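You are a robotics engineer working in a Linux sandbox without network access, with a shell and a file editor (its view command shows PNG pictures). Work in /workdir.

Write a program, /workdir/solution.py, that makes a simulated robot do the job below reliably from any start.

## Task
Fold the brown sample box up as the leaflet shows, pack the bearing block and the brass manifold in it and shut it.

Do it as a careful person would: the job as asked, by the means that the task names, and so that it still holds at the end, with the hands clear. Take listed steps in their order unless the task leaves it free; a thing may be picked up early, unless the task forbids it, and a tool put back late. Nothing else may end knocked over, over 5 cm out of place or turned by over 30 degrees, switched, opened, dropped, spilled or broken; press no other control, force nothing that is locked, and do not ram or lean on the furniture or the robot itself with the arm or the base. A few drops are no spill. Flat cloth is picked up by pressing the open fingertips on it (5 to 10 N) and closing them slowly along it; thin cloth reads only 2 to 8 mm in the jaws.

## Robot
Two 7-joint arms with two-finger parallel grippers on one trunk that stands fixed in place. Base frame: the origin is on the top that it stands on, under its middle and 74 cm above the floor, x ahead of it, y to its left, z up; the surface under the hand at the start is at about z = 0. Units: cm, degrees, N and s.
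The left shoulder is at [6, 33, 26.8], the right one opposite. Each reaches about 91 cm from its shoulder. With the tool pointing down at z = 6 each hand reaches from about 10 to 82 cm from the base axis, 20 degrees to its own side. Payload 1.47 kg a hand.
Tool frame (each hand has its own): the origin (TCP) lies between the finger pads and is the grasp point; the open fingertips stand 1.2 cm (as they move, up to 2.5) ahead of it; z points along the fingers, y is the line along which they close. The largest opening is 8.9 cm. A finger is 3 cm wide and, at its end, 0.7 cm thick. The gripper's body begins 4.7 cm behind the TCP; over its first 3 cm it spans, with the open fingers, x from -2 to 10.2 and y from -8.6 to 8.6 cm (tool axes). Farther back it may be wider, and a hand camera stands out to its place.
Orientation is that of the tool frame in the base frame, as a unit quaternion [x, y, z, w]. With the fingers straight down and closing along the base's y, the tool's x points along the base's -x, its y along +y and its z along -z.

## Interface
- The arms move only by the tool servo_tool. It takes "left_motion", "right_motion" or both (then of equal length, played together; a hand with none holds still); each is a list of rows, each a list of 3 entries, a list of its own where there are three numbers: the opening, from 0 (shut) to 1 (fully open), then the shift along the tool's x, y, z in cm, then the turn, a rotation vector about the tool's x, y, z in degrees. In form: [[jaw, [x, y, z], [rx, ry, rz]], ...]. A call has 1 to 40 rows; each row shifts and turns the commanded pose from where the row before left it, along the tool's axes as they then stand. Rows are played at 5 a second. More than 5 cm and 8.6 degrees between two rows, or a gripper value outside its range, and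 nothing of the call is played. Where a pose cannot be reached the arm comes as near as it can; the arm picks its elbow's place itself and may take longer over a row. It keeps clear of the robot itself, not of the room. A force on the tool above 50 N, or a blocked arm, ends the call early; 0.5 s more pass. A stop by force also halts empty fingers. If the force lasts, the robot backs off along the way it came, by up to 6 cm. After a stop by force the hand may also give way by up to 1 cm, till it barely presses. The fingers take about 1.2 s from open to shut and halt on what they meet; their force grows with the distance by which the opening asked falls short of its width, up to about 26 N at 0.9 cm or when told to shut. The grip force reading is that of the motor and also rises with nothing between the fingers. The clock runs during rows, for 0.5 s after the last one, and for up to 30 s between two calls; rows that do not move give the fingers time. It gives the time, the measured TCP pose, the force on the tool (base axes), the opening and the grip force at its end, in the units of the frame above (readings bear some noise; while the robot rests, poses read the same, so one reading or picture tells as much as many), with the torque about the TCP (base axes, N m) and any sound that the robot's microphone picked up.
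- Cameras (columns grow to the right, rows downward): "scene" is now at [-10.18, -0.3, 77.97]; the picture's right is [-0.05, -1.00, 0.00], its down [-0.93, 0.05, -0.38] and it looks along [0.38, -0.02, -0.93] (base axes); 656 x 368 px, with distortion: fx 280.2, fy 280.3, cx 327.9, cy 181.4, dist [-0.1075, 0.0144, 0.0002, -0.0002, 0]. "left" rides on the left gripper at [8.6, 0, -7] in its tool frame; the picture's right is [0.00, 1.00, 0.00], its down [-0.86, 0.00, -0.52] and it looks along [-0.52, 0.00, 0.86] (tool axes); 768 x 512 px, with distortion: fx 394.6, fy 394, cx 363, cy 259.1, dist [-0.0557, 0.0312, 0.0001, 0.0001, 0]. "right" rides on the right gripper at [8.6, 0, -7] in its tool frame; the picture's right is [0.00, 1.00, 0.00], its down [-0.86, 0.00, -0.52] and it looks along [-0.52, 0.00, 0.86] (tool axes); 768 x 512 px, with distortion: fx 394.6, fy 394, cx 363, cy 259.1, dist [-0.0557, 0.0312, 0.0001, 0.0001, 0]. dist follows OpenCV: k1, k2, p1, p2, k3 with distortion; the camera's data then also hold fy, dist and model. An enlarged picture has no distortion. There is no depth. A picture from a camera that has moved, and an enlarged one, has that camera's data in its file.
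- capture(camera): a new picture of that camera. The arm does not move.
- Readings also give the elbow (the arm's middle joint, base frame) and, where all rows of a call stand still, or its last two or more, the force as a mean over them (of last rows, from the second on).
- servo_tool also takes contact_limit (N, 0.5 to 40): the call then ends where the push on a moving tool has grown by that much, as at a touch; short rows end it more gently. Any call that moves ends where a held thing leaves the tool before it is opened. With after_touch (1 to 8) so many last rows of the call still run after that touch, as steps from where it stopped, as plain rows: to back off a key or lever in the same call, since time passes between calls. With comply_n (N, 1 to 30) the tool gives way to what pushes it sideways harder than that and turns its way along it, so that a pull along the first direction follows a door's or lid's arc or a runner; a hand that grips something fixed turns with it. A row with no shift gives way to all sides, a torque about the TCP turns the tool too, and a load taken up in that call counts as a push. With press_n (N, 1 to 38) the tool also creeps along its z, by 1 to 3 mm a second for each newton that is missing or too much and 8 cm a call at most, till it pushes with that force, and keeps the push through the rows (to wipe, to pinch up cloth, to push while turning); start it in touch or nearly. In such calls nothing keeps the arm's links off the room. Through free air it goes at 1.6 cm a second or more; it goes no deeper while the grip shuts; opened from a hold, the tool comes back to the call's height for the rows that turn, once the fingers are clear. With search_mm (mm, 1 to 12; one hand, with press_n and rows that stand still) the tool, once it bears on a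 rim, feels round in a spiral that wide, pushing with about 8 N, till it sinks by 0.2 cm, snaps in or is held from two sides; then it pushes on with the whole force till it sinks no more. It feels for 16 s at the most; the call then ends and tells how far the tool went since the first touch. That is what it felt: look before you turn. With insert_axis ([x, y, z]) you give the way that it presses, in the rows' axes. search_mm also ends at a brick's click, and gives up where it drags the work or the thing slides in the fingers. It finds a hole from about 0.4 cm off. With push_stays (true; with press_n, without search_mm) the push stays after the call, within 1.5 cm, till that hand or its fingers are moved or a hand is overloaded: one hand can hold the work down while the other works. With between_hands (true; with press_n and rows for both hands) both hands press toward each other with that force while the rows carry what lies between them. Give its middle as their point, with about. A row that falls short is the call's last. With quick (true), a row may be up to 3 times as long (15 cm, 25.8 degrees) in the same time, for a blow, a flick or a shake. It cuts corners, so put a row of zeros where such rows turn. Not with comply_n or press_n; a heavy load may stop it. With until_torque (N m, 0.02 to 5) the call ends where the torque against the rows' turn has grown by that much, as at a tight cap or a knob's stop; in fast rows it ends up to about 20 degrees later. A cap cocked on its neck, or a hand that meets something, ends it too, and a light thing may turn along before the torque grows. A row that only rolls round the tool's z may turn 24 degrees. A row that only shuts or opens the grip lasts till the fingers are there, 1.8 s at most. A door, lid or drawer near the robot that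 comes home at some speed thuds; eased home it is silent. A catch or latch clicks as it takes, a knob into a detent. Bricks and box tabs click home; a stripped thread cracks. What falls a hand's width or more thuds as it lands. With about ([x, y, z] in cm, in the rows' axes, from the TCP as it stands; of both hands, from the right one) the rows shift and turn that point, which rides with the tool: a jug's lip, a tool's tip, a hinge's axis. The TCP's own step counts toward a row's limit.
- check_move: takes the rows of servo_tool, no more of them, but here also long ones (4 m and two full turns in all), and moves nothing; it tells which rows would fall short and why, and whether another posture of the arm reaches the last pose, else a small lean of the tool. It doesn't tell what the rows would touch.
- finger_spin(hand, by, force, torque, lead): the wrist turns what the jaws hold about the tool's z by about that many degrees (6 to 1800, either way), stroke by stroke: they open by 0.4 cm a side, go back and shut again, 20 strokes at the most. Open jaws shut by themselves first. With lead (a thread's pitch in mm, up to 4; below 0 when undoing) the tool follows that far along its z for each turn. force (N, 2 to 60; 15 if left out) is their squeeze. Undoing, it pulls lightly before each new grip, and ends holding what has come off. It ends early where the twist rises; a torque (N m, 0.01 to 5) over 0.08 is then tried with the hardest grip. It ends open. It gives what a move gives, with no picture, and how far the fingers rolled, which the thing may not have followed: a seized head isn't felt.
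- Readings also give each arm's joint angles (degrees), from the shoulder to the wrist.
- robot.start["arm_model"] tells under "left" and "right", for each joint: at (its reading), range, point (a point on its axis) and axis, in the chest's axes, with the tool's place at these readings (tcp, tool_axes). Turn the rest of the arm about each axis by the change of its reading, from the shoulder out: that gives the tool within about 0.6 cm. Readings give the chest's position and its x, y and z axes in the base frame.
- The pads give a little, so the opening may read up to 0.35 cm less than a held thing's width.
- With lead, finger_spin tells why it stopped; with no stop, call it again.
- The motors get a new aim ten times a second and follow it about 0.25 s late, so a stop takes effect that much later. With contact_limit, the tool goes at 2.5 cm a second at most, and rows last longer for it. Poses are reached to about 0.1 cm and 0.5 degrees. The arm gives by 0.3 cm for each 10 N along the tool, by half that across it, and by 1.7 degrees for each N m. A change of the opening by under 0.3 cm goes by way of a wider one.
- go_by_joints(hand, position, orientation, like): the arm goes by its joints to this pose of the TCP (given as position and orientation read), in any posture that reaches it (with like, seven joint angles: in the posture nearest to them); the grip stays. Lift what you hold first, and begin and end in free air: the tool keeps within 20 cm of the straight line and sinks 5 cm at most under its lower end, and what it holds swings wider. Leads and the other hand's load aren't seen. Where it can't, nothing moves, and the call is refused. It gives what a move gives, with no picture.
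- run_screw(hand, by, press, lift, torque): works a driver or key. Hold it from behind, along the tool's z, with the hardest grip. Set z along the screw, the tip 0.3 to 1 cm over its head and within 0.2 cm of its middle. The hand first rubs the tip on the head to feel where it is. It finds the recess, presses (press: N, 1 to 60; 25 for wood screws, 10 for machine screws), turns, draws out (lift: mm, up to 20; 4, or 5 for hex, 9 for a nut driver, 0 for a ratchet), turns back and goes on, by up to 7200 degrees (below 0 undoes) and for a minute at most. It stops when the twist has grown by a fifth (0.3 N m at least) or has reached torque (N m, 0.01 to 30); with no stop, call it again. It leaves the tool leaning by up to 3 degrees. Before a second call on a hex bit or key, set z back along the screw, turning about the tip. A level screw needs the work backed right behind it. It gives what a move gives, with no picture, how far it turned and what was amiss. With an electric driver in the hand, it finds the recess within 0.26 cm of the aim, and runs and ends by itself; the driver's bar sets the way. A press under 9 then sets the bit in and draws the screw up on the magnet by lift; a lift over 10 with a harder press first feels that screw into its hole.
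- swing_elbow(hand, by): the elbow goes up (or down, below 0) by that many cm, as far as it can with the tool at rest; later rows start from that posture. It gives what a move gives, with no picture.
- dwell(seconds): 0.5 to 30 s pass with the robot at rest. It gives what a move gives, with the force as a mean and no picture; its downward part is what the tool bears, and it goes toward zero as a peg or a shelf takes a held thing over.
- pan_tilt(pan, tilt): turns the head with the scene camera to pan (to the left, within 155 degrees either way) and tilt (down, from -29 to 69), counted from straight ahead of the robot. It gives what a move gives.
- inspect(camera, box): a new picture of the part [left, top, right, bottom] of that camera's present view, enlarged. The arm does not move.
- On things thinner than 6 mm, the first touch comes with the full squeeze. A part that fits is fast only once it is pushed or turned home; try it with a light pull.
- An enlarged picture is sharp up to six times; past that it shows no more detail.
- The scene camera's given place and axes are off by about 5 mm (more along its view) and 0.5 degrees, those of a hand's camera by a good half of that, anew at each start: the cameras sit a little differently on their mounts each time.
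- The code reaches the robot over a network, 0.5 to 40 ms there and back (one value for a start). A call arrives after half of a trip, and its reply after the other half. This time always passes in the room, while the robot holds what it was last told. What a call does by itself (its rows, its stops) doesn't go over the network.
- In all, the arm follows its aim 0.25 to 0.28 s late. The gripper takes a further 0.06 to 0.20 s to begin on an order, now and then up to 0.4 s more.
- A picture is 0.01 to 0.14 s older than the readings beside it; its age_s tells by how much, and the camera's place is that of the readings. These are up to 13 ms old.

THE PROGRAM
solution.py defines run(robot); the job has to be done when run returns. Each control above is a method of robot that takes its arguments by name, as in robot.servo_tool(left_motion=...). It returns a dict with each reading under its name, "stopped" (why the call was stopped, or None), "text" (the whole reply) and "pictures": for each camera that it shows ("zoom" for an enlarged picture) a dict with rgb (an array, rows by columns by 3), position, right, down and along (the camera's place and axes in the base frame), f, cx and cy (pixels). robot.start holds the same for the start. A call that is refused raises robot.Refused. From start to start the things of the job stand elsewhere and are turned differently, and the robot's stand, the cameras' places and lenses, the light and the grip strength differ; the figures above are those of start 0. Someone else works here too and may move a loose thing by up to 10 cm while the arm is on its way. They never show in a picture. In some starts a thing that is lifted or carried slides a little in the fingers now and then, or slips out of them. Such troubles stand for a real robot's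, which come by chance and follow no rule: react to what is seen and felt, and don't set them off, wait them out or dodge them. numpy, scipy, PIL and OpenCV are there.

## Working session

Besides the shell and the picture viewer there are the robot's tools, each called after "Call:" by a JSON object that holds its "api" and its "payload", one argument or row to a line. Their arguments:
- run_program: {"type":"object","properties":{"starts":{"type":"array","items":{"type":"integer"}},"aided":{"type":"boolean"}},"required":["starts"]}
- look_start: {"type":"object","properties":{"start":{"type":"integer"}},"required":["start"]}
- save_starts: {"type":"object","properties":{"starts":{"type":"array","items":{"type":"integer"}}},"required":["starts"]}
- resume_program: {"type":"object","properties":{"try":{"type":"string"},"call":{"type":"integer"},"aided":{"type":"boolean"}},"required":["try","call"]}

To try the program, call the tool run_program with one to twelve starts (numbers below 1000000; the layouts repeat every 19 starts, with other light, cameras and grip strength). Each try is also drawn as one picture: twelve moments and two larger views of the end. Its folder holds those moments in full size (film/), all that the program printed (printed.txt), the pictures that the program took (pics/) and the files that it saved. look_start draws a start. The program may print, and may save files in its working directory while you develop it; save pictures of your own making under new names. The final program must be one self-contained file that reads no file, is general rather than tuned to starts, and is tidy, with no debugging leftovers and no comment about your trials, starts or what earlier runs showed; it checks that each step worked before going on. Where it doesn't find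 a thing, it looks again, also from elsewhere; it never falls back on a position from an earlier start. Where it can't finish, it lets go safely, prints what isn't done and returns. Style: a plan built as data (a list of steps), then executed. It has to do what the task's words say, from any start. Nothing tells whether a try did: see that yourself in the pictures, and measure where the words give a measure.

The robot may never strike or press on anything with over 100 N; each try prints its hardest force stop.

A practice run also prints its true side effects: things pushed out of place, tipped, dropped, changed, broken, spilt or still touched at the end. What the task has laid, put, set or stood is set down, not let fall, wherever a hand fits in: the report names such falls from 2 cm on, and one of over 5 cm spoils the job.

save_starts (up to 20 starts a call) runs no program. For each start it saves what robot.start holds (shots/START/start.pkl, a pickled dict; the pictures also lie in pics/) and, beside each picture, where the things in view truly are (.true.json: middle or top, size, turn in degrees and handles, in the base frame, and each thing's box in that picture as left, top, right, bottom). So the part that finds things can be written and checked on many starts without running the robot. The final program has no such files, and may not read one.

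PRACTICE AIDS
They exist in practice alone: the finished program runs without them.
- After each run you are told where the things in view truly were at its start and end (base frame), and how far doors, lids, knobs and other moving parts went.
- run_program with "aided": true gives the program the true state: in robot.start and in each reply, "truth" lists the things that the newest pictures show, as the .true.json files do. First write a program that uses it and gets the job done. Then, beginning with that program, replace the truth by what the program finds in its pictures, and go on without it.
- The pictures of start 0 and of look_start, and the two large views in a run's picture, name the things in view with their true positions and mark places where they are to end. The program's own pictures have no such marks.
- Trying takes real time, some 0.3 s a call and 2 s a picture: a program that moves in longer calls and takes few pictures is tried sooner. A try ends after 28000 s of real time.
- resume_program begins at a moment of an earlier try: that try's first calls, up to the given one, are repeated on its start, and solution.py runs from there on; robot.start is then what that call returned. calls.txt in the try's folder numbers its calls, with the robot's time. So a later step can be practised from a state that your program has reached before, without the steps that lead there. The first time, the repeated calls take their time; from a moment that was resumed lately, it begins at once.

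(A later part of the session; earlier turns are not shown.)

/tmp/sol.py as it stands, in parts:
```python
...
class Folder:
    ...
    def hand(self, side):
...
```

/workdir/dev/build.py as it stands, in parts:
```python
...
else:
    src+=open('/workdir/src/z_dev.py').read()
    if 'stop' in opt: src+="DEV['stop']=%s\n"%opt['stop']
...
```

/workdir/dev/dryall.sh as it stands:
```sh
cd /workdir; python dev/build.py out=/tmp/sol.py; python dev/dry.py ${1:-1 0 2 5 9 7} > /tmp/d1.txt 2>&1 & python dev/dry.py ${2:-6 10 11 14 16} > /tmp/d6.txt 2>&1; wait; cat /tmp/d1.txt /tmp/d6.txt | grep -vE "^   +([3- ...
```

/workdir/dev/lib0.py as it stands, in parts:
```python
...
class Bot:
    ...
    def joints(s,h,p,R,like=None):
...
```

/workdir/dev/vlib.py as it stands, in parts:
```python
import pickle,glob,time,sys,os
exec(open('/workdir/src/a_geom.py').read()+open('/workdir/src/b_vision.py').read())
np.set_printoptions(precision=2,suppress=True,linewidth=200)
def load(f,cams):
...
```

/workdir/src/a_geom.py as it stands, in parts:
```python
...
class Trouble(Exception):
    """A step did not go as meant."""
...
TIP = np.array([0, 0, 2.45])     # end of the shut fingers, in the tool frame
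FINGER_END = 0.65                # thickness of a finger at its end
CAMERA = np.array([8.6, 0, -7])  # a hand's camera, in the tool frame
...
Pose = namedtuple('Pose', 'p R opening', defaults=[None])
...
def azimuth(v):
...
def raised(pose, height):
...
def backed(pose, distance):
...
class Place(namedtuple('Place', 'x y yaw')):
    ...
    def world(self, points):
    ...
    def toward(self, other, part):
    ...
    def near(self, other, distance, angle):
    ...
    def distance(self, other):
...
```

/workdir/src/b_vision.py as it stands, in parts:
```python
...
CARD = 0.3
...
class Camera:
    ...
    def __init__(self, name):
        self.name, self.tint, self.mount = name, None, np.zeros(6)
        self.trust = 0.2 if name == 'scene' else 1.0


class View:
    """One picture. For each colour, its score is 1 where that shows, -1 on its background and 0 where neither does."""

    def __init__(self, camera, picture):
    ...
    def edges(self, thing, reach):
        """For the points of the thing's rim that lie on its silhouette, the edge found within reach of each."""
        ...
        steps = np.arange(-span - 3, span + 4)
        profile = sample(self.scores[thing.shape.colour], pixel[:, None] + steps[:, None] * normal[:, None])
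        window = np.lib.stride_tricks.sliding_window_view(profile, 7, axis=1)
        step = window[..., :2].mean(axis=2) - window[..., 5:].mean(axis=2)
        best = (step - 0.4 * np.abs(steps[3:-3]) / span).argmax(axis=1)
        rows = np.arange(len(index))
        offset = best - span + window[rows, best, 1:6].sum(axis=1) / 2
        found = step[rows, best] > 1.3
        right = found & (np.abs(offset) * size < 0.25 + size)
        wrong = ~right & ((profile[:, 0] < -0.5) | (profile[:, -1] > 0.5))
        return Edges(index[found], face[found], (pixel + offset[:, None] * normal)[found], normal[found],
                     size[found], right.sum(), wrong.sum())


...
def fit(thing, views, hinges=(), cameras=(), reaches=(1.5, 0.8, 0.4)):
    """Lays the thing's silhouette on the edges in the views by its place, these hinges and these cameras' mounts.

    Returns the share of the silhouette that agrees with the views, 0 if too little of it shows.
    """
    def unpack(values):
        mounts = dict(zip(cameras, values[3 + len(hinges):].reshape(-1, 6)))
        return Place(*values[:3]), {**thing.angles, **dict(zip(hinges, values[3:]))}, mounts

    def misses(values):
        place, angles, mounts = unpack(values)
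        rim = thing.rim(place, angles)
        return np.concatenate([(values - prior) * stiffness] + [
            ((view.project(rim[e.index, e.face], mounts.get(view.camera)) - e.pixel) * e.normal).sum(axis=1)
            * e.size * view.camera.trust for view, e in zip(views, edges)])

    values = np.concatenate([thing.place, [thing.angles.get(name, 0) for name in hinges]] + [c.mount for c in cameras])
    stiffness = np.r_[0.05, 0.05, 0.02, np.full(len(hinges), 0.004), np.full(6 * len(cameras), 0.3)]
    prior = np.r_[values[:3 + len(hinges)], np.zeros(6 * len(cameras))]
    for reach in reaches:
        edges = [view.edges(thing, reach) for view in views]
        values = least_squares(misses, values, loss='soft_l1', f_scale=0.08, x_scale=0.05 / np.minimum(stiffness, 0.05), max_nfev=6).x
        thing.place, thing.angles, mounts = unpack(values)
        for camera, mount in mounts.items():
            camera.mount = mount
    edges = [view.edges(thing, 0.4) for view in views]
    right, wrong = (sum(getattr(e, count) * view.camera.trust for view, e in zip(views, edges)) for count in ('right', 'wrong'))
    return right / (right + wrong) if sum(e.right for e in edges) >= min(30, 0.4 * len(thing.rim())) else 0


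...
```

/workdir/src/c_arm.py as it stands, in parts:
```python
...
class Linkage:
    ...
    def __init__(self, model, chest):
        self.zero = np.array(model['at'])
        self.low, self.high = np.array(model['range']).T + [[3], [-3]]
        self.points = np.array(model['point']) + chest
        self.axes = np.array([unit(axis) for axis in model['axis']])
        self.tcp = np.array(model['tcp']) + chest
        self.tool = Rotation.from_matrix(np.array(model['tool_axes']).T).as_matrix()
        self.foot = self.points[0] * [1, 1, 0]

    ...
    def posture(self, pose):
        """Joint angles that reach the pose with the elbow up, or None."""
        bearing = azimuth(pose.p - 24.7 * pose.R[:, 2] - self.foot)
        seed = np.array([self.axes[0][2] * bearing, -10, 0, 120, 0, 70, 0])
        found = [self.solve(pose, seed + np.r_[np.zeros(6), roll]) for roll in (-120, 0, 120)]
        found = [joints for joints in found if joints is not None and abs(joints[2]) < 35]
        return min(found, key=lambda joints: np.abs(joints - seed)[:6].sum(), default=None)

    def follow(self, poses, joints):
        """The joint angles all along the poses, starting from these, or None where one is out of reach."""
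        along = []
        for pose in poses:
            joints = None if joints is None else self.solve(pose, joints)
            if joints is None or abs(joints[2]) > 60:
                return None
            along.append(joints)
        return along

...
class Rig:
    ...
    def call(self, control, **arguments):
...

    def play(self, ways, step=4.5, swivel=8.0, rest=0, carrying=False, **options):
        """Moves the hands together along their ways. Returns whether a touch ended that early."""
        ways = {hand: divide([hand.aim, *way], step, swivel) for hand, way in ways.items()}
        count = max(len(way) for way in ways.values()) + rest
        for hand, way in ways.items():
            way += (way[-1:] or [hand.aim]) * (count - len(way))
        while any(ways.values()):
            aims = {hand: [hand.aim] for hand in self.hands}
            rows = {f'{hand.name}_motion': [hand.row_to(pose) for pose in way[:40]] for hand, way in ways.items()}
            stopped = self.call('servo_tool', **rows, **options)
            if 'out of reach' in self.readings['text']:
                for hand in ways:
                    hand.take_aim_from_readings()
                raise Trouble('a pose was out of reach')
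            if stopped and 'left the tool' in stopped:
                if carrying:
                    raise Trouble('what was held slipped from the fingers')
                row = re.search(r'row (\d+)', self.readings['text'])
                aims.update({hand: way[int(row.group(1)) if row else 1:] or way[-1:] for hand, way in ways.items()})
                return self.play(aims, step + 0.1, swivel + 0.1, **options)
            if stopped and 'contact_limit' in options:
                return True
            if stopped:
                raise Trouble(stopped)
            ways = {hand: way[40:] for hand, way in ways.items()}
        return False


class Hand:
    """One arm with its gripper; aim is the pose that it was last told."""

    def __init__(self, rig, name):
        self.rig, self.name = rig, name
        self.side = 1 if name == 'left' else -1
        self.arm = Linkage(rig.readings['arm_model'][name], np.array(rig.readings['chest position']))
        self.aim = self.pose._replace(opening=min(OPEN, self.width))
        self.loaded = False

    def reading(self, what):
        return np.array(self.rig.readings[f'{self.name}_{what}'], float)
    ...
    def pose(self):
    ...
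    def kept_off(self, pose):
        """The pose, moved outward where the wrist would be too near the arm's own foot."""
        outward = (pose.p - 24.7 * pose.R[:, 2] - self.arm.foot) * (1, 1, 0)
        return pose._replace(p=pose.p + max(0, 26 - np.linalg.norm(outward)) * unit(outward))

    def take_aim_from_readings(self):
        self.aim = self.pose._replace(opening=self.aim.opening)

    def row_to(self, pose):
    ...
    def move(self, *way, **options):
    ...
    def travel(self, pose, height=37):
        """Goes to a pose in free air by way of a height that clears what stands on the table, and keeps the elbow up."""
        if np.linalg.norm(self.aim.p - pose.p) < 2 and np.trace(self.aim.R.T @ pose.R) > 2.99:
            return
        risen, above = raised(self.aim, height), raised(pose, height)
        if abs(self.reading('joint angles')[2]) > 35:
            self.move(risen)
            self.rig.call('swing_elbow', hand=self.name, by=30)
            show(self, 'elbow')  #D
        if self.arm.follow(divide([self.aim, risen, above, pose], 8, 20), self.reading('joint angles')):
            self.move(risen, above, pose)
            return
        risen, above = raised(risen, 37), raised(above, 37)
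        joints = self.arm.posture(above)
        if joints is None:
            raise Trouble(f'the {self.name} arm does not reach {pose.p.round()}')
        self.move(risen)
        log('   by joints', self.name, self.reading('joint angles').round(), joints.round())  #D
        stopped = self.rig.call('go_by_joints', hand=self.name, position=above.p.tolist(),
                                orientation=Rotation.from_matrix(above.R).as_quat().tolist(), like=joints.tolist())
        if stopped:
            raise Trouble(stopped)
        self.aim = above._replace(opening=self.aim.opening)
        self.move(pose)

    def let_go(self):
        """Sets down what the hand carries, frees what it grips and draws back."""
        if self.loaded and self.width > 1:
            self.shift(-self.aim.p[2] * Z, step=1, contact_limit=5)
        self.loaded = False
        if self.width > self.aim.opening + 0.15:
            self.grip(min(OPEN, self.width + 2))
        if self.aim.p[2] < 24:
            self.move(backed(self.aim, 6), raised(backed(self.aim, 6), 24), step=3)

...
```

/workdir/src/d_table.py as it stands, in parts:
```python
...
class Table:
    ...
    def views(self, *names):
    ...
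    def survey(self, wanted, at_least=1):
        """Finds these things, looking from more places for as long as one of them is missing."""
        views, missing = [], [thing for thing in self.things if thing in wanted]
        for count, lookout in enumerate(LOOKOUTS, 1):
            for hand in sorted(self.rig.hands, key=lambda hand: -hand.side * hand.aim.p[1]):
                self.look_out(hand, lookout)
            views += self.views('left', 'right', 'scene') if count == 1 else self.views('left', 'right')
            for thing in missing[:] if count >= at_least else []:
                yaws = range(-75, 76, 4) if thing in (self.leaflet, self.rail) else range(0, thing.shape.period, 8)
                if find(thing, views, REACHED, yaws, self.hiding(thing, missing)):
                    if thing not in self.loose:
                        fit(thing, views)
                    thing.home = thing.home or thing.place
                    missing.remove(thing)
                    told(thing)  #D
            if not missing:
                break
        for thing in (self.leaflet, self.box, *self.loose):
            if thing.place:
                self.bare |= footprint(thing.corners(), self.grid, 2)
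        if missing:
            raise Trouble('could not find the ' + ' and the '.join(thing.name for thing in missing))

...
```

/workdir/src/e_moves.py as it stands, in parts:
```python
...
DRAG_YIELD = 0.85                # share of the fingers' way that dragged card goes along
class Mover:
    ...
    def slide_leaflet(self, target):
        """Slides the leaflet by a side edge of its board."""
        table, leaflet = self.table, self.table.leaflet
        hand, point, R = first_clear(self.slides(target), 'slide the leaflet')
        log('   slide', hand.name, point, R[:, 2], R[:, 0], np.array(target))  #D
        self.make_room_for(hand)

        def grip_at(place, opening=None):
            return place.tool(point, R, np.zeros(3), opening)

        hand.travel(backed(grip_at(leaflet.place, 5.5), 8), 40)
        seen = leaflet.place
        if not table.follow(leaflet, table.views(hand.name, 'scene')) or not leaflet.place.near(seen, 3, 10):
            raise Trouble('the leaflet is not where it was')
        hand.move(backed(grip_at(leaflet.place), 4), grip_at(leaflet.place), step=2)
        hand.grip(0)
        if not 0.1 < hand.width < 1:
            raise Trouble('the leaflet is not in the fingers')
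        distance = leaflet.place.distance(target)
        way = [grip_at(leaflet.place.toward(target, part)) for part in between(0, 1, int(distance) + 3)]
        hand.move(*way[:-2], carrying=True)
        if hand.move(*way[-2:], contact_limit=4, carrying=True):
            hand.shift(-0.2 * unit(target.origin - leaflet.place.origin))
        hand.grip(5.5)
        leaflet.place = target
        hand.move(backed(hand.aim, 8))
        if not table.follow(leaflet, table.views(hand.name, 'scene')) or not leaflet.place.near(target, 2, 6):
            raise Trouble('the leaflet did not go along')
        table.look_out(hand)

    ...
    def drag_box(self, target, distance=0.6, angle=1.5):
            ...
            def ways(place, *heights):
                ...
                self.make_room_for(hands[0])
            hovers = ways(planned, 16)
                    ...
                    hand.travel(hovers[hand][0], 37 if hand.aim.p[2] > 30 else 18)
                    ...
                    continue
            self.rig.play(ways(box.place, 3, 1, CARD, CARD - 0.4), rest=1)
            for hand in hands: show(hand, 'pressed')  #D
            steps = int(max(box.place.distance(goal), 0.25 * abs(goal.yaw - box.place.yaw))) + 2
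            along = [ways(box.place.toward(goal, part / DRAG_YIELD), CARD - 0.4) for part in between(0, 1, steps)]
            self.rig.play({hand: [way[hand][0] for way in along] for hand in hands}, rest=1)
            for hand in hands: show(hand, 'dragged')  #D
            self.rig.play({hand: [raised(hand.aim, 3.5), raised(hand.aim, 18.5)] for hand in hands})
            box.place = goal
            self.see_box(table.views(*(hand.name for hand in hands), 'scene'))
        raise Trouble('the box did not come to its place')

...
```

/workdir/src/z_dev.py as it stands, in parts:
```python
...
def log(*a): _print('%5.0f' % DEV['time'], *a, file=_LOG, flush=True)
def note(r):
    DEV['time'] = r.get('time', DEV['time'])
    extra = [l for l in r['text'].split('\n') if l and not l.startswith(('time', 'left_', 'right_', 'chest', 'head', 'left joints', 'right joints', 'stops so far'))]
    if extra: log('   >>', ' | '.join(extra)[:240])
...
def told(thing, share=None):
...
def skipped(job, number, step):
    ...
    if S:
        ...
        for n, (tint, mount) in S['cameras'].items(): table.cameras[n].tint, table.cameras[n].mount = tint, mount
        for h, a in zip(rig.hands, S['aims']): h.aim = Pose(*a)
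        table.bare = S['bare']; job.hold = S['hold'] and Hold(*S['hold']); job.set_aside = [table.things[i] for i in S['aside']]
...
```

View /workdir/v/a.png

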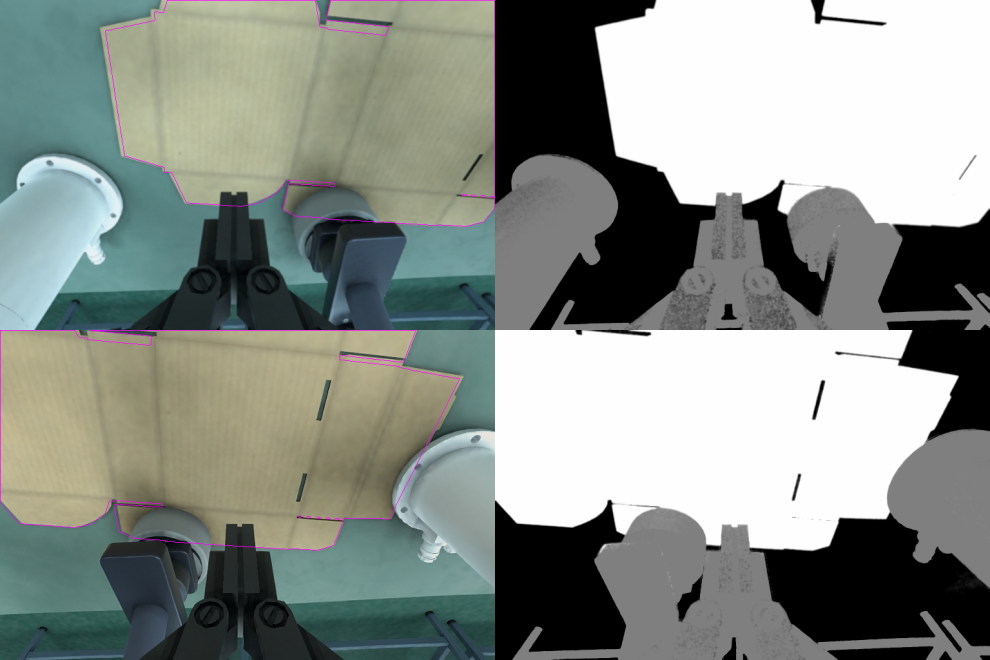

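```bash
cd /workdir; python - <<'E'
def sub(f,*pairs):
    s=open('src/'+f).read()
    for a,b in zip(pairs[::2],pairs[1::2]):
        assert s.count(a)==1,(f,a,s.count(a)); s=s.replace(a,b)
    open('src/'+f,'w').write(s)
open('dev/sub.py','w').write('''def sub(f,*pairs):
    s=open('/workdir/src/'+f).read()
    for a,b in zip(pairs[::2],pairs[1::2]):
        assert s.count(a)==1,(f,a,s.count(a)); s=s.replace(a,b)
    open('/workdir/src/'+f,'w').write(s)
''')
sub('b_vision.py',
"        self.trust = 0.2 if name == 'scene' else 1.0\n",
"""        self.trust = 0.2 if name == 'scene' else 1.0

    def slack(self, shape):
        \"\"\"How far an edge may lie from where it is expected.\"\"\"
        return 0.25 if self.mount.any() else max(0.25, 0.55 * shape.grain)
""",
"(np.abs(offset) * size < 0.25 + size)","(np.abs(offset) * size < self.camera.slack(thing.shape) + size)",
"edges = [view.edges(thing, 0.4) for view in views]","edges = [view.edges(thing, view.camera.slack(thing.shape) + 0.15) for view in views]")
sub('d_table.py',
"""                    if thing not in self.loose:
                        fit(thing, views)
""","""                    if thing is self.leaflet:
                        fit(thing, views, cameras=[self.cameras['scene']], reaches=(2.5, 1.5, 0.8, 0.4))
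                    elif thing not in self.loose:
                        fit(thing, views)
""")
sub('e_moves.py',
"if not table.follow(leaflet, table.views(hand.name, 'scene')) or not leaflet.place.near(seen","if not table.follow(leaflet, table.views('scene')) or not leaflet.place.near(seen",
"if not table.follow(leaflet, table.views(hand.name, 'scene')) or not leaflet.place.near(target","if not table.follow(leaflet, table.views('scene')) or not leaflet.place.near(target",
"""            self.rig.play(ways(box.place, 3, 1, CARD, CARD - 0.4), rest=1)
""","""            self.rig.play(ways(box.place, 3, 1), rest=1)
            self.rig.play(ways(box.place, CARD - 0.35), step=0.3, rest=1)
""",
"""            self.rig.play({hand: [way[hand][0] for way in along] for hand in hands}, rest=1)
""","""            self.rig.play({hand: [way[hand][0] for way in along] for hand in hands}, rest=1, contact_limit=25)
""",
"steps = int(max(box.place.distance(goal), 0.25 * abs(goal.yaw - box.place.yaw))) + 2","steps = int(2.3 * max(np.linalg.norm(goal.world(point) - box.place.world(point)) for _, point, _, _ in presses)) + 2",
"along = [ways(box.place.toward(goal, part / DRAG_YIELD), CARD - 0.4)","along = [ways(box.place.toward(goal, part / DRAG_YIELD), CARD - 0.35)",
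"            box.place = goal\n","            box.place = box.place.toward(goal, DRAG_YIELD * gone)\n" if 0 else "            box.place = goal\n")
sub('c_arm.py',
"            if joints is None or abs(joints[2]) > 60:","            if joints is None or abs(joints[2]) > 60 or np.linalg.norm(pose.p - WRIST * pose.R[:, 2] - self.shoulder) < 21:",
"        self.foot = self.points[0] * [1, 1, 0]","        self.shoulder, self.foot = self.points[1], self.points[0] * [1, 1, 0]",
"bearing = azimuth(pose.p - 24.7 * pose.R","bearing = azimuth(pose.p - WRIST * pose.R",
"outward = (pose.p - 24.7 * pose.R","outward = (pose.p - WRIST * pose.R",
"        self.loaded = False\n\n    def reading","        self.loaded, self.astray = False, True\n\n    def reading",
"""        self.aim = self.pose._replace(opening=self.aim.opening)
""","""        self.aim, self.astray = self.pose._replace(opening=self.aim.opening), True
""",
"""        if np.linalg.norm(self.aim.p - pose.p) < 2 and np.trace(self.aim.R.T @ pose.R) > 2.99:
            return
        risen, above = raised(self.aim, height), raised(pose, height)
""","""        if np.linalg.norm(self.aim.p - pose.p) < 2 and np.trace(self.aim.R.T @ pose.R) > 2.99:
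            return
        risen, above = raised(self.aim, height), raised(pose, height)
        if self.astray:
            self.move(risen, at_best=True)
            self.go_by_joints(self.aim, self.reading('joint angles'))
""",
"""            self.move(risen)
            self.rig.call('swing_elbow'""","""            self.move(risen, at_best=True)
            self.rig.call('swing_elbow'""",
"""        self.move(risen)
        log('   by joints', self.name, self.reading('joint angles').round(), joints.round())  #D
        stopped = self.rig.call('go_by_joints', hand=self.name, position=above.p.tolist(),
                                orientation=Rotation.from_matrix(above.R).as_quat().tolist(), like=joints.tolist())
        if stopped:
            raise Trouble(stopped)
        self.aim = above._replace(opening=self.aim.opening)
        self.move(pose)
""","""        self.move(risen, at_best=True)
        log('   by joints', self.name, self.reading('joint angles').round(), joints.round())  #D
        self.go_by_joints(above, joints)
        self.move(pose)

    def go_by_joints(self, pose, joints):
        stopped = self.rig.call('go_by_joints', hand=self.name, position=pose.p.tolist(),
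                                orientation=Rotation.from_matrix(pose.R).as_quat().tolist(), like=joints.tolist())
        if stopped:
            raise Trouble(stopped)
        self.aim, self.astray = pose._replace(opening=self.aim.opening), False
""",
"raised(backed(self.aim, 6), 24), step=3)","raised(backed(self.aim, 6), 24), step=3, at_best=True)",
"rest=0, carrying=False, **options):","rest=0, carrying=False, at_best=False, **options):",
"""                raise Trouble('a pose was out of reach')
""","""                if not at_best:
                    raise Trouble('a pose was out of reach')
                return True
""",
"Returns whether a touch ended that early.","Returns whether a touch or their reach ended that early.",
'''with its gripper; aim is the pose that it was last told."""''','''with its gripper; aim is the pose that it was last told, and astray whether a stop has made that unsure."""''')
sub('a_geom.py',"FINGER_END = 0.65 ","WRIST = 24.7                     # from the TCP back to the wrist's joint\nFINGER_END = 0.65 ")
sub('z_dev.py',"h.aim = Pose(*a)","h.aim = Pose(*a); h.astray = False","if l and not l.startswith(('time'","if l and 'as far as the arm can: row 1\\n' not in l + '\\n' and not l.startswith(('time'")
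E
grep -n "points\[1\]\|'point'" src/c_arm.py; python - <<'E'
import pickle
s=pickle.load(open('/workdir/shots/1/start.pkl','rb')); print(s['arm_model']['left']['point'][:3], s['chest position'])
E
sh dev/dryall.sh; grep -hE "slide|drag " /tmp/dry/log{6,1,0}.txt | cut -c1-150
```

```text
9:        self.points = np.array(model['point']) + chest
13:        self.shoulder, self.foot = self.points[1], self.points[0] * [1, 1, 0]
[[6.0, 33.0, 0.0], [6.0, 33.0, 0.0], [16.45, 28.07, 26.93]] [-0.01, 0.0, 26.81]
1710 lines

layout 1 sim 802 s, cpu 30 s 21 pack the manifold l-bearing block 0.8 
layout 0 sim 769 s, cpu 41 s 21 pack the manifold l-bearing block 0.8 
layout 2 sim 727 s, cpu 39 s 20 pack the bearing block r-stapler 1.1 21 pack the manifold l-bearing block 0.8 
layout 5 sim 768 s, cpu 39 s 20 pack the bearing block hands -0.1 21 pack the manifold l-bearing block 0.8 23 push the box aside hands 1.1 24 put back what was moved r-leaflet 1.2 
layout 9 sim 757 s, cpu 40 s 21 pack the manifold l-bearing block 0.8 23 push the box aside hands 1.1 
layout 7 sim 802 s, cpu 47 s 21 pack the manifold l-bearing block 0.8 
layout 6 sim 784 s, cpu 56 s 2 clear the work area l-manifold 1.1 21 pack the manifold l-bearing block 0.8 
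layout 10 sim 772 s, cpu 37 s 1 move the leaflet away r-rail 0.0 21 pack the manifold l-bearing block 0.8 
layout 11 sim 808 s, cpu 43 s 21 pack the manifold l-bearing block 0.8 
layout 14 sim 754 s, cpu 42 s 1 move the leaflet away r-leaflet 1.0 r-rail 1.0 r-stapler 1.0 20 pack the bearing block r-stapler 1.1 21 pack the manifold l-bearing block 0.8 
layout 16 sim 837 s, cpu 26 s 20 pack the bearing block r-stapler 1.0 21 pack the manifold l-bearing block 0.8 
   23    slide right [  3.5  -20.    22.67] [-0.35  0.71 -0.61] [0.35 0.71 0.61] [ 65.81   8.78 -45.04]
   78    drag [('left', (0, 25, 0), array([ 0.,  0., -1.])), ('right', (0, -4, 0), array([ 0.,  0., -1.]))] [ 26.17   9.89 -13.66]
  101    drag [('left', (0, 25, 0), array([ 0.,  0., -1.])), ('right', (0, -4, 0), array([ 0.,  0., -1.]))] [27.  -2.5 -0. ]
  436    drag [('left', (0, 25, 0), array([ 0.,  0., -1.])), ('right', (0, 0, 0), array([ 0.,  0., -1.]))] [ 26. -16.  -0.]
  765    slide right [  3.5  -20.    22.67] [-0.35  0.71 -0.61] [0.35 0.71 0.61] [ 46.07   8.73 -42.87]
   25    slide left [-2.   20.   13.14] [-0.17 -0.94 -0.3 ] [-0.47  0.34 -0.81] [50.38 -0.6  -0.11]
   58    drag [('right', (7, 5, 0), array([-0.2, -0.1, -1. ]))] [  8.09 -12.37  -8.57]
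   74    drag [('left', (0, 25, 0), array([-0.2,  0. , -1. ])), ('right', (0, 0, 0), array([-0.2, -0.1, -1. ]))] [20.43 -5.76 -2.83]
   91    drag [('left', (0, 21, 0), array([ 0.,  0., -1.])), ('right', (0, -4, 0), array([ 0.,  0., -1.]))] [26.54 -2.5  -0.  ]
  172    drag [('left', (0, 21, 0), array([ 0.,  0., -1.])), ('right', (0, 0, 0), array([ 0.,  0., -1.]))] [24.34 -2.5  -0.  ]
  290    drag [('left', (0, 21, 0), array([ 0.,  0., -1.])), ('right', (0, 0, 0), array([ 0.,  0., -1.]))] [27.  -2.5 -0. ]
  485    drag [('left', (0, 25, 0), array([ 0.,  0., -1.])), ('right', (0, 0, 0), array([ 0.,  0., -1.]))] [ 25.54 -16.    -0.  ]
  778    slide left [-2.   20.   13.14] [-0.17 -0.94 -0.3 ] [-0.47  0.34 -0.81] [33.1  -0.56 -4.24]
   22    slide right [ -2.   -20.    13.14] [-0.35  0.71 -0.61] [-0.35 -0.71 -0.61] [50.31 44.39 -0.24]
   74    drag [('left', (0, -4, 0), array([-0.2,  0.1, -1. ]))] [15.89  6.89  1.72]
   92    drag [('left', (10.5, 8, 0), array([ 0.,  0., -1.])), ('right', (0, -12, 0), array([ 0.,  0., -1.]))] [21.47  2.17  0.85]
  106    drag [('left', (0, 11, 0), array([ 0.,  0., -1.])), ('right', (0, -12, 0), array([ 0.,  0., -1.]))] [27.  -2.5 -0. ]
  440    drag [('left', (0, 25, 0), array([ 0.,  0., -1.])), ('right', (0, 0, 0), array([ 0.,  0., -1.]))] [ 26. -16.  -0.]
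  747    slide right [ -2.   -20.    13.14] [-0.35  0.71 -0.61] [-0.35 -0.71 -0.61] [39.15 28.43  0.54]
```

```bash
cd /workdir; python dev/build.py
```

```text
1710 lines
```

Call:
{"api": "run_program", "payload": {
  "starts": [13,1,6,0],
  "aided": true
}}

```text
start 13: the program ran to its end; ended at 216 s after 163 calls; force stops 0; side effects: none; picture: runs/062_start13/film.png
truly, at the start (base frame, cm): brown sample box middle [15.6, -2.5, 0.2], turned 7.0 degrees; bearing block middle [56.1, -35.2, 0.9], turned -60.0 degrees; brown sample box inside top [15.6, -2.4, 0.3], turned 7.0 degrees; brass manifold middle [26.1, 29.0, 0.9], turned -147.0 degrees; leaflet middle [44.9, 3.0, 13.3], turned -92.0 degrees; brown sample box right back ear middle [25.6, 9.5, 0.2], turned to 0.0 degrees (shut 90.0, open 0.0); stapler arm middle [39.5, -30.9, 4.1], turned to -0.0 degrees (shut 0.0, open 9.0); brown sample box right side middle [26.9, -1.1, 0.2], turned to -0.0 degrees (shut 90.0, open 0.0); brown sample box right front ear middle [28.2, -11.8, 0.2], turned to -0.0 degrees (shut 90.0, open 0.0); brown sample box right lid wing middle [23.1, 20.2, 0.2], turned to 0.0 degrees (shut 90.0, open 0.0); stapler middle [39.5, -31.0, 1.6], turned 77.0 degrees; brown sample box back wall middle [14.2, 8.3, 0.2], turned to -0.0 degrees (shut 90.0, open 0.0); brown sample box inner wall middle [17.7, -19.5, 0.2], turned to -0.0 degrees (shut 90.0, open 0.0); brown sample box wall top middle [17.3, -16.5, 0.2], turned to -0.0 degrees (shut 90.0, open 0.0); brown sample box front wall middle [16.9, -13.4, 0.2], turned to -0.0 degrees (shut 90.0, open 0.0); brown sample box lid middle [12.9, 18.6, 0.2], turned to 0.0 degrees (shut 90.0, open 0.0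)
truly, at the end (base frame, cm): brown sample box middle [26.9, -2.8, 0.2], turned 1.0 degrees; brown sample box inside top [26.9, -2.6, 0.3], turned 1.0 degrees; brown sample box inner wall middle [27.1, -19.9, 0.2], turned to -0.0 degrees (shut 90.0, open 0.0); brown sample box wall top middle [27.1, -16.8, 0.2], turned to 0.7 degrees (shut 90.0, open 0.0); brown sample box lid middle [26.6, 18.5, 0.2], turned to 0.0 degrees (shut 90.0, open 0.0); brown sample box front wall middle [27.0, -13.7, 0.2], turned to 0.0 degrees (shut 90.0, open 0.0); brown sample box lid flap middle [26.5, 28.5, 0.2], turned to 0.1 degrees (shut 90.0, open 0.0); brown sample box right lid wing middle [36.9, 19.0, 0.2], turned to 0.1 degrees (shut 90.0, open 0.0); brown sample box left lid wing middle [16.3, 18.7, 0.2], turned to 0.2 degrees (shut 90.0, open 0.0); brown sample box right front ear middle [38.4, -13.4, 0.2], turned to 0.0 degrees (shut 90.0, open 0.0); brown sample box left front ear middle [15.6, -13.7, 0.2], turned to 0.0 degrees (shut 90.0, open 0.0); brown sample box back wall middle [26.7, 8.1, 0.2], turned to -0.0 degrees (shut 90.0, open 0.0); stapler arm middle [40.0, -33.9, 4.1], turned to -0.0 degrees (shut 0.0, open 9.0); brown sample box right back ear middle [38.1, 8.1, 0.2], turned to 0.1 degrees (shut 90.0, open 0.0); brown sample box left back ear middle [15.3, 7.8, 0.2], turned to 0.1 degrees (shut 90.0, open 0.0); stapler middle [39.9, -34.0, 1.6], turned 30.0 degrees
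truly, parts that move: brown sample box right back ear turns from 90 (shut) to 0 (open) degrees: 0 at the start, 0 to 0.1 on the way, 0.1 at the end; stapler arm turns from 0 (shut) to 9 (open) degrees: -0 at the start, -0 to -0 on the way, -0 at the end; brown sample box right side turns from 90 (shut) to 0 (open) degrees: -0 at the start, -0 to 0.1 on the way, 0.1 at the end; brown sample box right front ear turns from 90 (shut) to 0 (open) degrees: -0 at the start, -0 to -0 on the way, 0 at the end; brown sample box right lid wing turns from 90 (shut) to 0 (open) degrees: 0 at the start, 0 to 0.1 on the way, 0.1 at the end; brown sample box back wall turns from 90 (shut) to 0 (open) degrees: -0 at the start, -0 to -0 on the way, -0 at the end; brown sample box inner wall turns from 90 (shut) to 0 (open) degrees: -0 at the start, -0 to -0 on the way, -0 at the end; brown sample box wall top turns from 90 (shut) to 0 (open) degrees: -0 at the start, -0 to 0.7 on the way, 0.7 at the end

start 1: the program ran to its end; ended at 276 s after 258 calls; force stops 6, the hardest at 50 N; side effects: none; picture: runs/062_start1/film.png
truly, at the start (base frame, cm): brown sample box middle [-0.3, -16.4, 0.2], turned -9.0 degrees; bearing block middle [50.4, -42.5, 0.9], turned -180.0 degrees; brown sample box inside top [-0.3, -16.2, 0.3], turned -9.0 degrees; brass manifold middle [28.7, 32.1, 0.9], turned -148.0 degrees; stapler arm middle [34.5, -35.9, 4.1], turned to -0.0 degrees (shut 0.0, open 9.0); leaflet middle [33.0, -0.2, 13.3], turned -94.0 degrees; stapler middle [34.5, -36.0, 1.6], turned 77.0 degrees
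truly, at the end (base frame, cm): brown sample box middle [15.3, -8.6, 0.2], turned -13.0 degrees; brown sample box inside top [15.4, -8.5, 0.3], turned -13.0 degrees; brass manifold middle [30.0, 41.9, 0.9], turned -102.0 degrees; brown sample box lid middle [20.0, 12.2, 0.2], turned to -0.0 degrees (shut 90.0, open 0.0); brown sample box back wall middle [17.7, 2.0, 0.2], turned to 0.0 degrees (shut 90.0, open 0.0); brown sample box right lid wing middle [30.1, 10.3, 0.2], turned to 0.2 degrees (shut 90.0, open 0.0); brown sample box lid flap middle [22.1, 21.9, 0.2], turned to 0.1 degrees (shut 90.0, open 0.0); brown sample box left lid wing middle [10.0, 14.8, 0.2], turned to 0.2 degrees (shut 90.0, open 0.0); brown sample box front wall middle [13.0, -19.3, 0.2], turned to 0.0 degrees (shut 90.0, open 0.0); brown sample box right side middle [26.5, -11.1, 0.2], turned to 0.1 degrees (shut 90.0, open 0.0); brown sample box left side middle [4.2, -6.1, 0.2], turned to 0.1 degrees (shut 90.0, open 0.0); brown sample box wall top middle [12.3, -22.3, 0.2], turned to 0.0 degrees (shut 90.0, open 0.0); brown sample box right back ear middle [28.8, -0.6, 0.2], turned to 0.2 degrees (shut 90.0, open 0.0); brown sample box left back ear middle [6.5, 4.4, 0.2], turned to 0.1 degrees (shut 90.0, open 0.0); brown sample box right front ear middle [24.1, -21.6, 0.2], turned to 0.1 degrees (shut 90.0, open 0.0); brown sample box left front ear middle [1.9, -16.7, 0.2], turned to 0.1 degrees (shut 90.0, open 0.0)
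truly, parts that move: stapler arm turns from 0 (shut) to 9 (open) degrees: -0 at the start, -0 to -0 on the way, -0 at the end; brown sample box right lid wing turns from 90 (shut) to 0 (open) degrees: 0 at the start, 0 to 0.2 on the way, 0.2 at the end; brown sample box lid flap turns from 90 (shut) to 0 (open) degrees: 0 at the start, 0 to 0.1 on the way, 0.1 at the end; brown sample box lid turns from 90 (shut) to 0 (open) degrees: 0 at the start, -0.1 to 0 on the way, -0 at the end; brown sample box right back ear turns from 90 (shut) to 0 (open) degrees: 0 at the start, 0 to 0.2 on the way, 0.2 at the end; brown sample box back wall turns from 90 (shut) to 0 (open) degrees: -0 at the start, -0 to 0.1 on the way, 0 at the end; brown sample box left lid wing turns from 90 (shut) to 0 (open) degrees: 0 at the start, 0 to 0.2 on the way, 0.2 at the end; brown sample box right side turns from 90 (shut) to 0 (open) degrees: -0 at the start, -0 to 0.1 on the way, 0.1 at the end

start 6: the program ran to its end; ended at 210 s after 144 calls; force stops 0; side effects: none; picture: runs/062_start6/film.png
truly, at the start (base frame, cm): brown sample box middle [24.7, 29.7, 0.2], turned -36.0 degrees; bearing block middle [36.7, -20.9, 0.9], turned 55.0 degrees; brown sample box inside top [24.8, 29.8, 0.3], turned -36.0 degrees; brass manifold middle [58.8, 42.0, 0.9], turned -41.0 degrees; leaflet middle [46.1, 9.1, 13.3], turned -133.0 degrees; brown sample box right front ear middle [27.8, 14.3, 0.2], turned to -0.0 degrees (shut 90.0, open 0.0); brown sample box right side middle [34.0, 23.0, 0.2], turned to -0.0 degrees (shut 90.0, open 0.0); brown sample box lid middle [37.1, 47.0, 0.2], turned to 0.0 degrees (shut 90.0, open 0.0); brown sample box lid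 flap middle [42.9, 55.1, 0.2], turned to 0.0 degrees (shut 90.0, open 0.0); brown sample box left lid wing middle [28.9, 53.3, 0.2], turned to 0.0 degrees (shut 90.0, open 0.0); brown sample box right lid wing middle [45.7, 41.3, 0.2], turned to 0.0 degrees (shut 90.0, open 0.0); brown sample box back wall middle [31.1, 38.6, 0.2], turned to -0.0 degrees (shut 90.0, open 0.0); stapler arm middle [20.3, -14.4, 4.1], turned to -0.0 degrees (shut 0.0, open 9.0); brown sample box front wall middle [18.4, 20.8, 0.2], turned to -0.0 degrees (shut 90.0, open 0.0); brown sample box wall top middle [16.6, 18.3, 0.2], turned to -0.0 degrees (shut 90.0, open 0.0); brown sample box right back ear middle [40.3, 31.8, 0.2], turned to 0.0 degrees (shut 90.0, open 0.0)
truly, at the end (base frame, cm): brown sample box middle [27.1, -2.4, 0.2], turned -1.0 degrees; bearing block middle [32.1, -27.1, 0.9], turned 67.0 degrees; brown sample box inside top [27.1, -2.2, 0.3], turned -1.0 degrees; brass manifold middle [58.8, 42.0, 0.9], turned -41.0 degrees; brown sample box inner wall middle [26.9, -19.4, 0.2], turned to 0.0 degrees (shut 90.0, open 0.0); brown sample box wall top middle [27.0, -16.4, 0.2], turned to 0.1 degrees (shut 90.0, open 0.0); brown sample box lid middle [27.3, 18.9, 0.2], turned to -0.0 degrees (shut 90.0, open 0.0); brown sample box front wall middle [27.0, -13.3, 0.2], turned to -0.0 degrees (shut 90.0, open 0.0); brown sample box lid flap middle [27.4, 28.9, 0.2], turned to 0.2 degrees (shut 90.0, open 0.0); brown sample box right lid wing middle [37.6, 19.2, 0.2], turned to 0.5 degrees (shut 90.0, open 0.0); brown sample box left lid wing middle [17.0, 19.4, 0.2], turned to 0.3 degrees (shut 90.0, open 0.0); brown sample box right front ear middle [38.4, -13.3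, 0.2], turned to 0.1 degrees (shut 90.0, open 0.0); brown sample box left front ear middle [15.6, -13.0, 0.2], turned to 0.1 degrees (shut 90.0, open 0.0); brown sample box back wall middle [27.2, 8.5, 0.2], turned to 0.0 degrees (shut 90.0, open 0.0); brown sample box right back ear middle [38.6, 8.3, 0.2], turned to 0.0 degrees (shut 90.0, open 0.0); brown sample box left back ear middle [15.8, 8.5, 0.2], turned to 0.0 degrees (shut 90.0, open 0.0)
truly, parts that move: brown sample box right front ear turns from 90 (shut) to 0 (open) degrees: -0 at the start, -0 to 0.1 on the way, 0.1 at the end; brown sample box right side turns from 90 (shut) to 0 (open) degrees: -0 at the start, -0 to 0.2 on the way, 0.2 at the end; brown sample box lid turns from 90 (shut) to 0 (open) degrees: 0 at the start, 0 to 0.1 on the way, -0 at the end; brown sample box lid flap turns from 90 (shut) to 0 (open) degrees: 0 at the start, 0 to 0.2 on the way, 0.2 at the end; brown sample box left lid wing turns from 90 (shut) to 0 (open) degrees: 0 at the start, 0 to 0.3 on the way, 0.3 at the end; brown sample box right lid wing turns from 90 (shut) to 0 (open) degrees: 0 at the start, 0 to 0.5 on the way, 0.5 at the end; brown sample box back wall turns from 90 (shut) to 0 (open) degrees: -0 at the start, -0.1 to -0 on the way, 0 at the end; stapler arm turns from 0 (shut) to 9 (open) degrees: -0 at the start, -0 to -0 on the way, -0 at the end

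start 0: the program ran to its end; ended at 291 s after 249 calls; force stops 7, the hardest at 50 N; side effects: none; picture: runs/062_start0/film.png
truly, at the start (base frame, cm): brown sample box middle [4.8, 15.9, 0.2], turned 2.0 degrees; bearing block middle [50.9, -12.7, 0.9], turned 148.0 degrees; brown sample box inside top [4.8, 16.0, 0.3], turned 2.0 degrees; brass manifold middle [23.6, 24.3, 0.9], turned 85.0 degrees; leaflet middle [39.2, 28.6, 13.3], turned -89.0 degrees; stapler arm middle [34.5, -10.9, 4.1], turned to -0.0 degrees (shut 0.0, open 9.0); stapler middle [34.5, -11.0, 1.6], turned 77.0 degrees; notebook middle [45.0, 71.0, 0.7], turned -82.0 degrees; brown sample box right front ear middle [16.6, 5.6, 0.2], turned to -0.0 degrees (shut 90.0, open 0.0); brown sample box right side middle [16.2, 16.3, 0.2], turned to -0.0 degrees (shut 90.0, open 0.0); brown sample box right lid wing middle [14.3, 37.9, 0.2], turned to 0.0 degrees (shut 90.0, open 0.0); brown sample box right back ear middle [15.8, 27.1, 0.2], turned to 0.0 degrees (shut 90.0, open 0.0)
truly, at the end (base frame, cm): brown sample box middle [27.4, -2.4, 0.2], turned 1.0 degrees; bearing block middle [50.9, -12.7, 0.9], turned 148.0 degrees; brown sample box inside top [27.4, -2.2, 0.3], turned 1.0 degrees; brass manifold middle [24.1, 49.9, 0.9], turned 130.0 degrees; brown sample box inner wall middle [27.7, -19.5, 0.2], turned to 0.0 degrees (shut 90.0, open 0.0); brown sample box wall top middle [27.7, -16.4, 0.2], turned to 0.7 degrees (shut 90.0, open 0.0); brown sample box lid middle [27.0, 18.9, 0.2], turned to -0.0 degrees (shut 90.0, open 0.0); brown sample box front wall middle [27.6, -13.3, 0.2], turned to -0.0 degrees (shut 90.0, open 0.0); brown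 sample box lid flap middle [26.8, 28.8, 0.2], turned to 0.0 degrees (shut 90.0, open 0.0); brown sample box left lid wing middle [16.7, 19.1, 0.2], turned to 0.1 degrees (shut 90.0, open 0.0); brown sample box right lid wing middle [37.3, 19.4, 0.2], turned to 0.1 degrees (shut 90.0, open 0.0); brown sample box left front ear middle [16.2, -13.4, 0.2], turned to 0.0 degrees (shut 90.0, open 0.0); brown sample box right front ear middle [39.0, -13.0, 0.2], turned to 0.1 degrees (shut 90.0, open 0.0); brown sample box back wall middle [27.2, 8.5, 0.2], turned to 0.0 degrees (shut 90.0, open 0.0); brown sample box left back ear middle [15.8, 8.1, 0.2], turned to 0.1 degrees (shut 90.0, open 0.0); stapler arm middle [48.1, -25.8, 4.1], turned to -0.0 degrees (shut 0.0, open 9.0)
truly, parts that move: stapler arm turns from 0 (shut) to 9 (open) degrees: -0 at the start, -0 to -0 on the way, -0 at the end; brown sample box right front ear turns from 90 (shut) to 0 (open) degrees: -0 at the start, -0 to 0.1 on the way, 0.1 at the end; brown sample box right side turns from 90 (shut) to 0 (open) degrees: -0 at the start, -0 to 0.2 on the way, 0.1 at the end; brown sample box right lid wing turns from 90 (shut) to 0 (open) degrees: 0 at the start, 0 to 0.1 on the way, 0.1 at the end; brown sample box right back ear turns from 90 (shut) to 0 (open) degrees: 0 at the start, 0 to 0.5 on the way, 0.5 at the end; brown sample box inner wall turns from 90 (shut) to 0 (open) degrees: -0 at the start, -0 to -0 on the way, 0 at the end; brown sample box front wall turns from 90 (shut) to 0 (open) degrees: -0 at the start, -0.1 to 0.1 on the way, -0 at the end; brown sample box back wall turns from 90 (shut) to 0 (open) degrees: -0 at the start, -0 to -0 on the way, 0 at the end
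```

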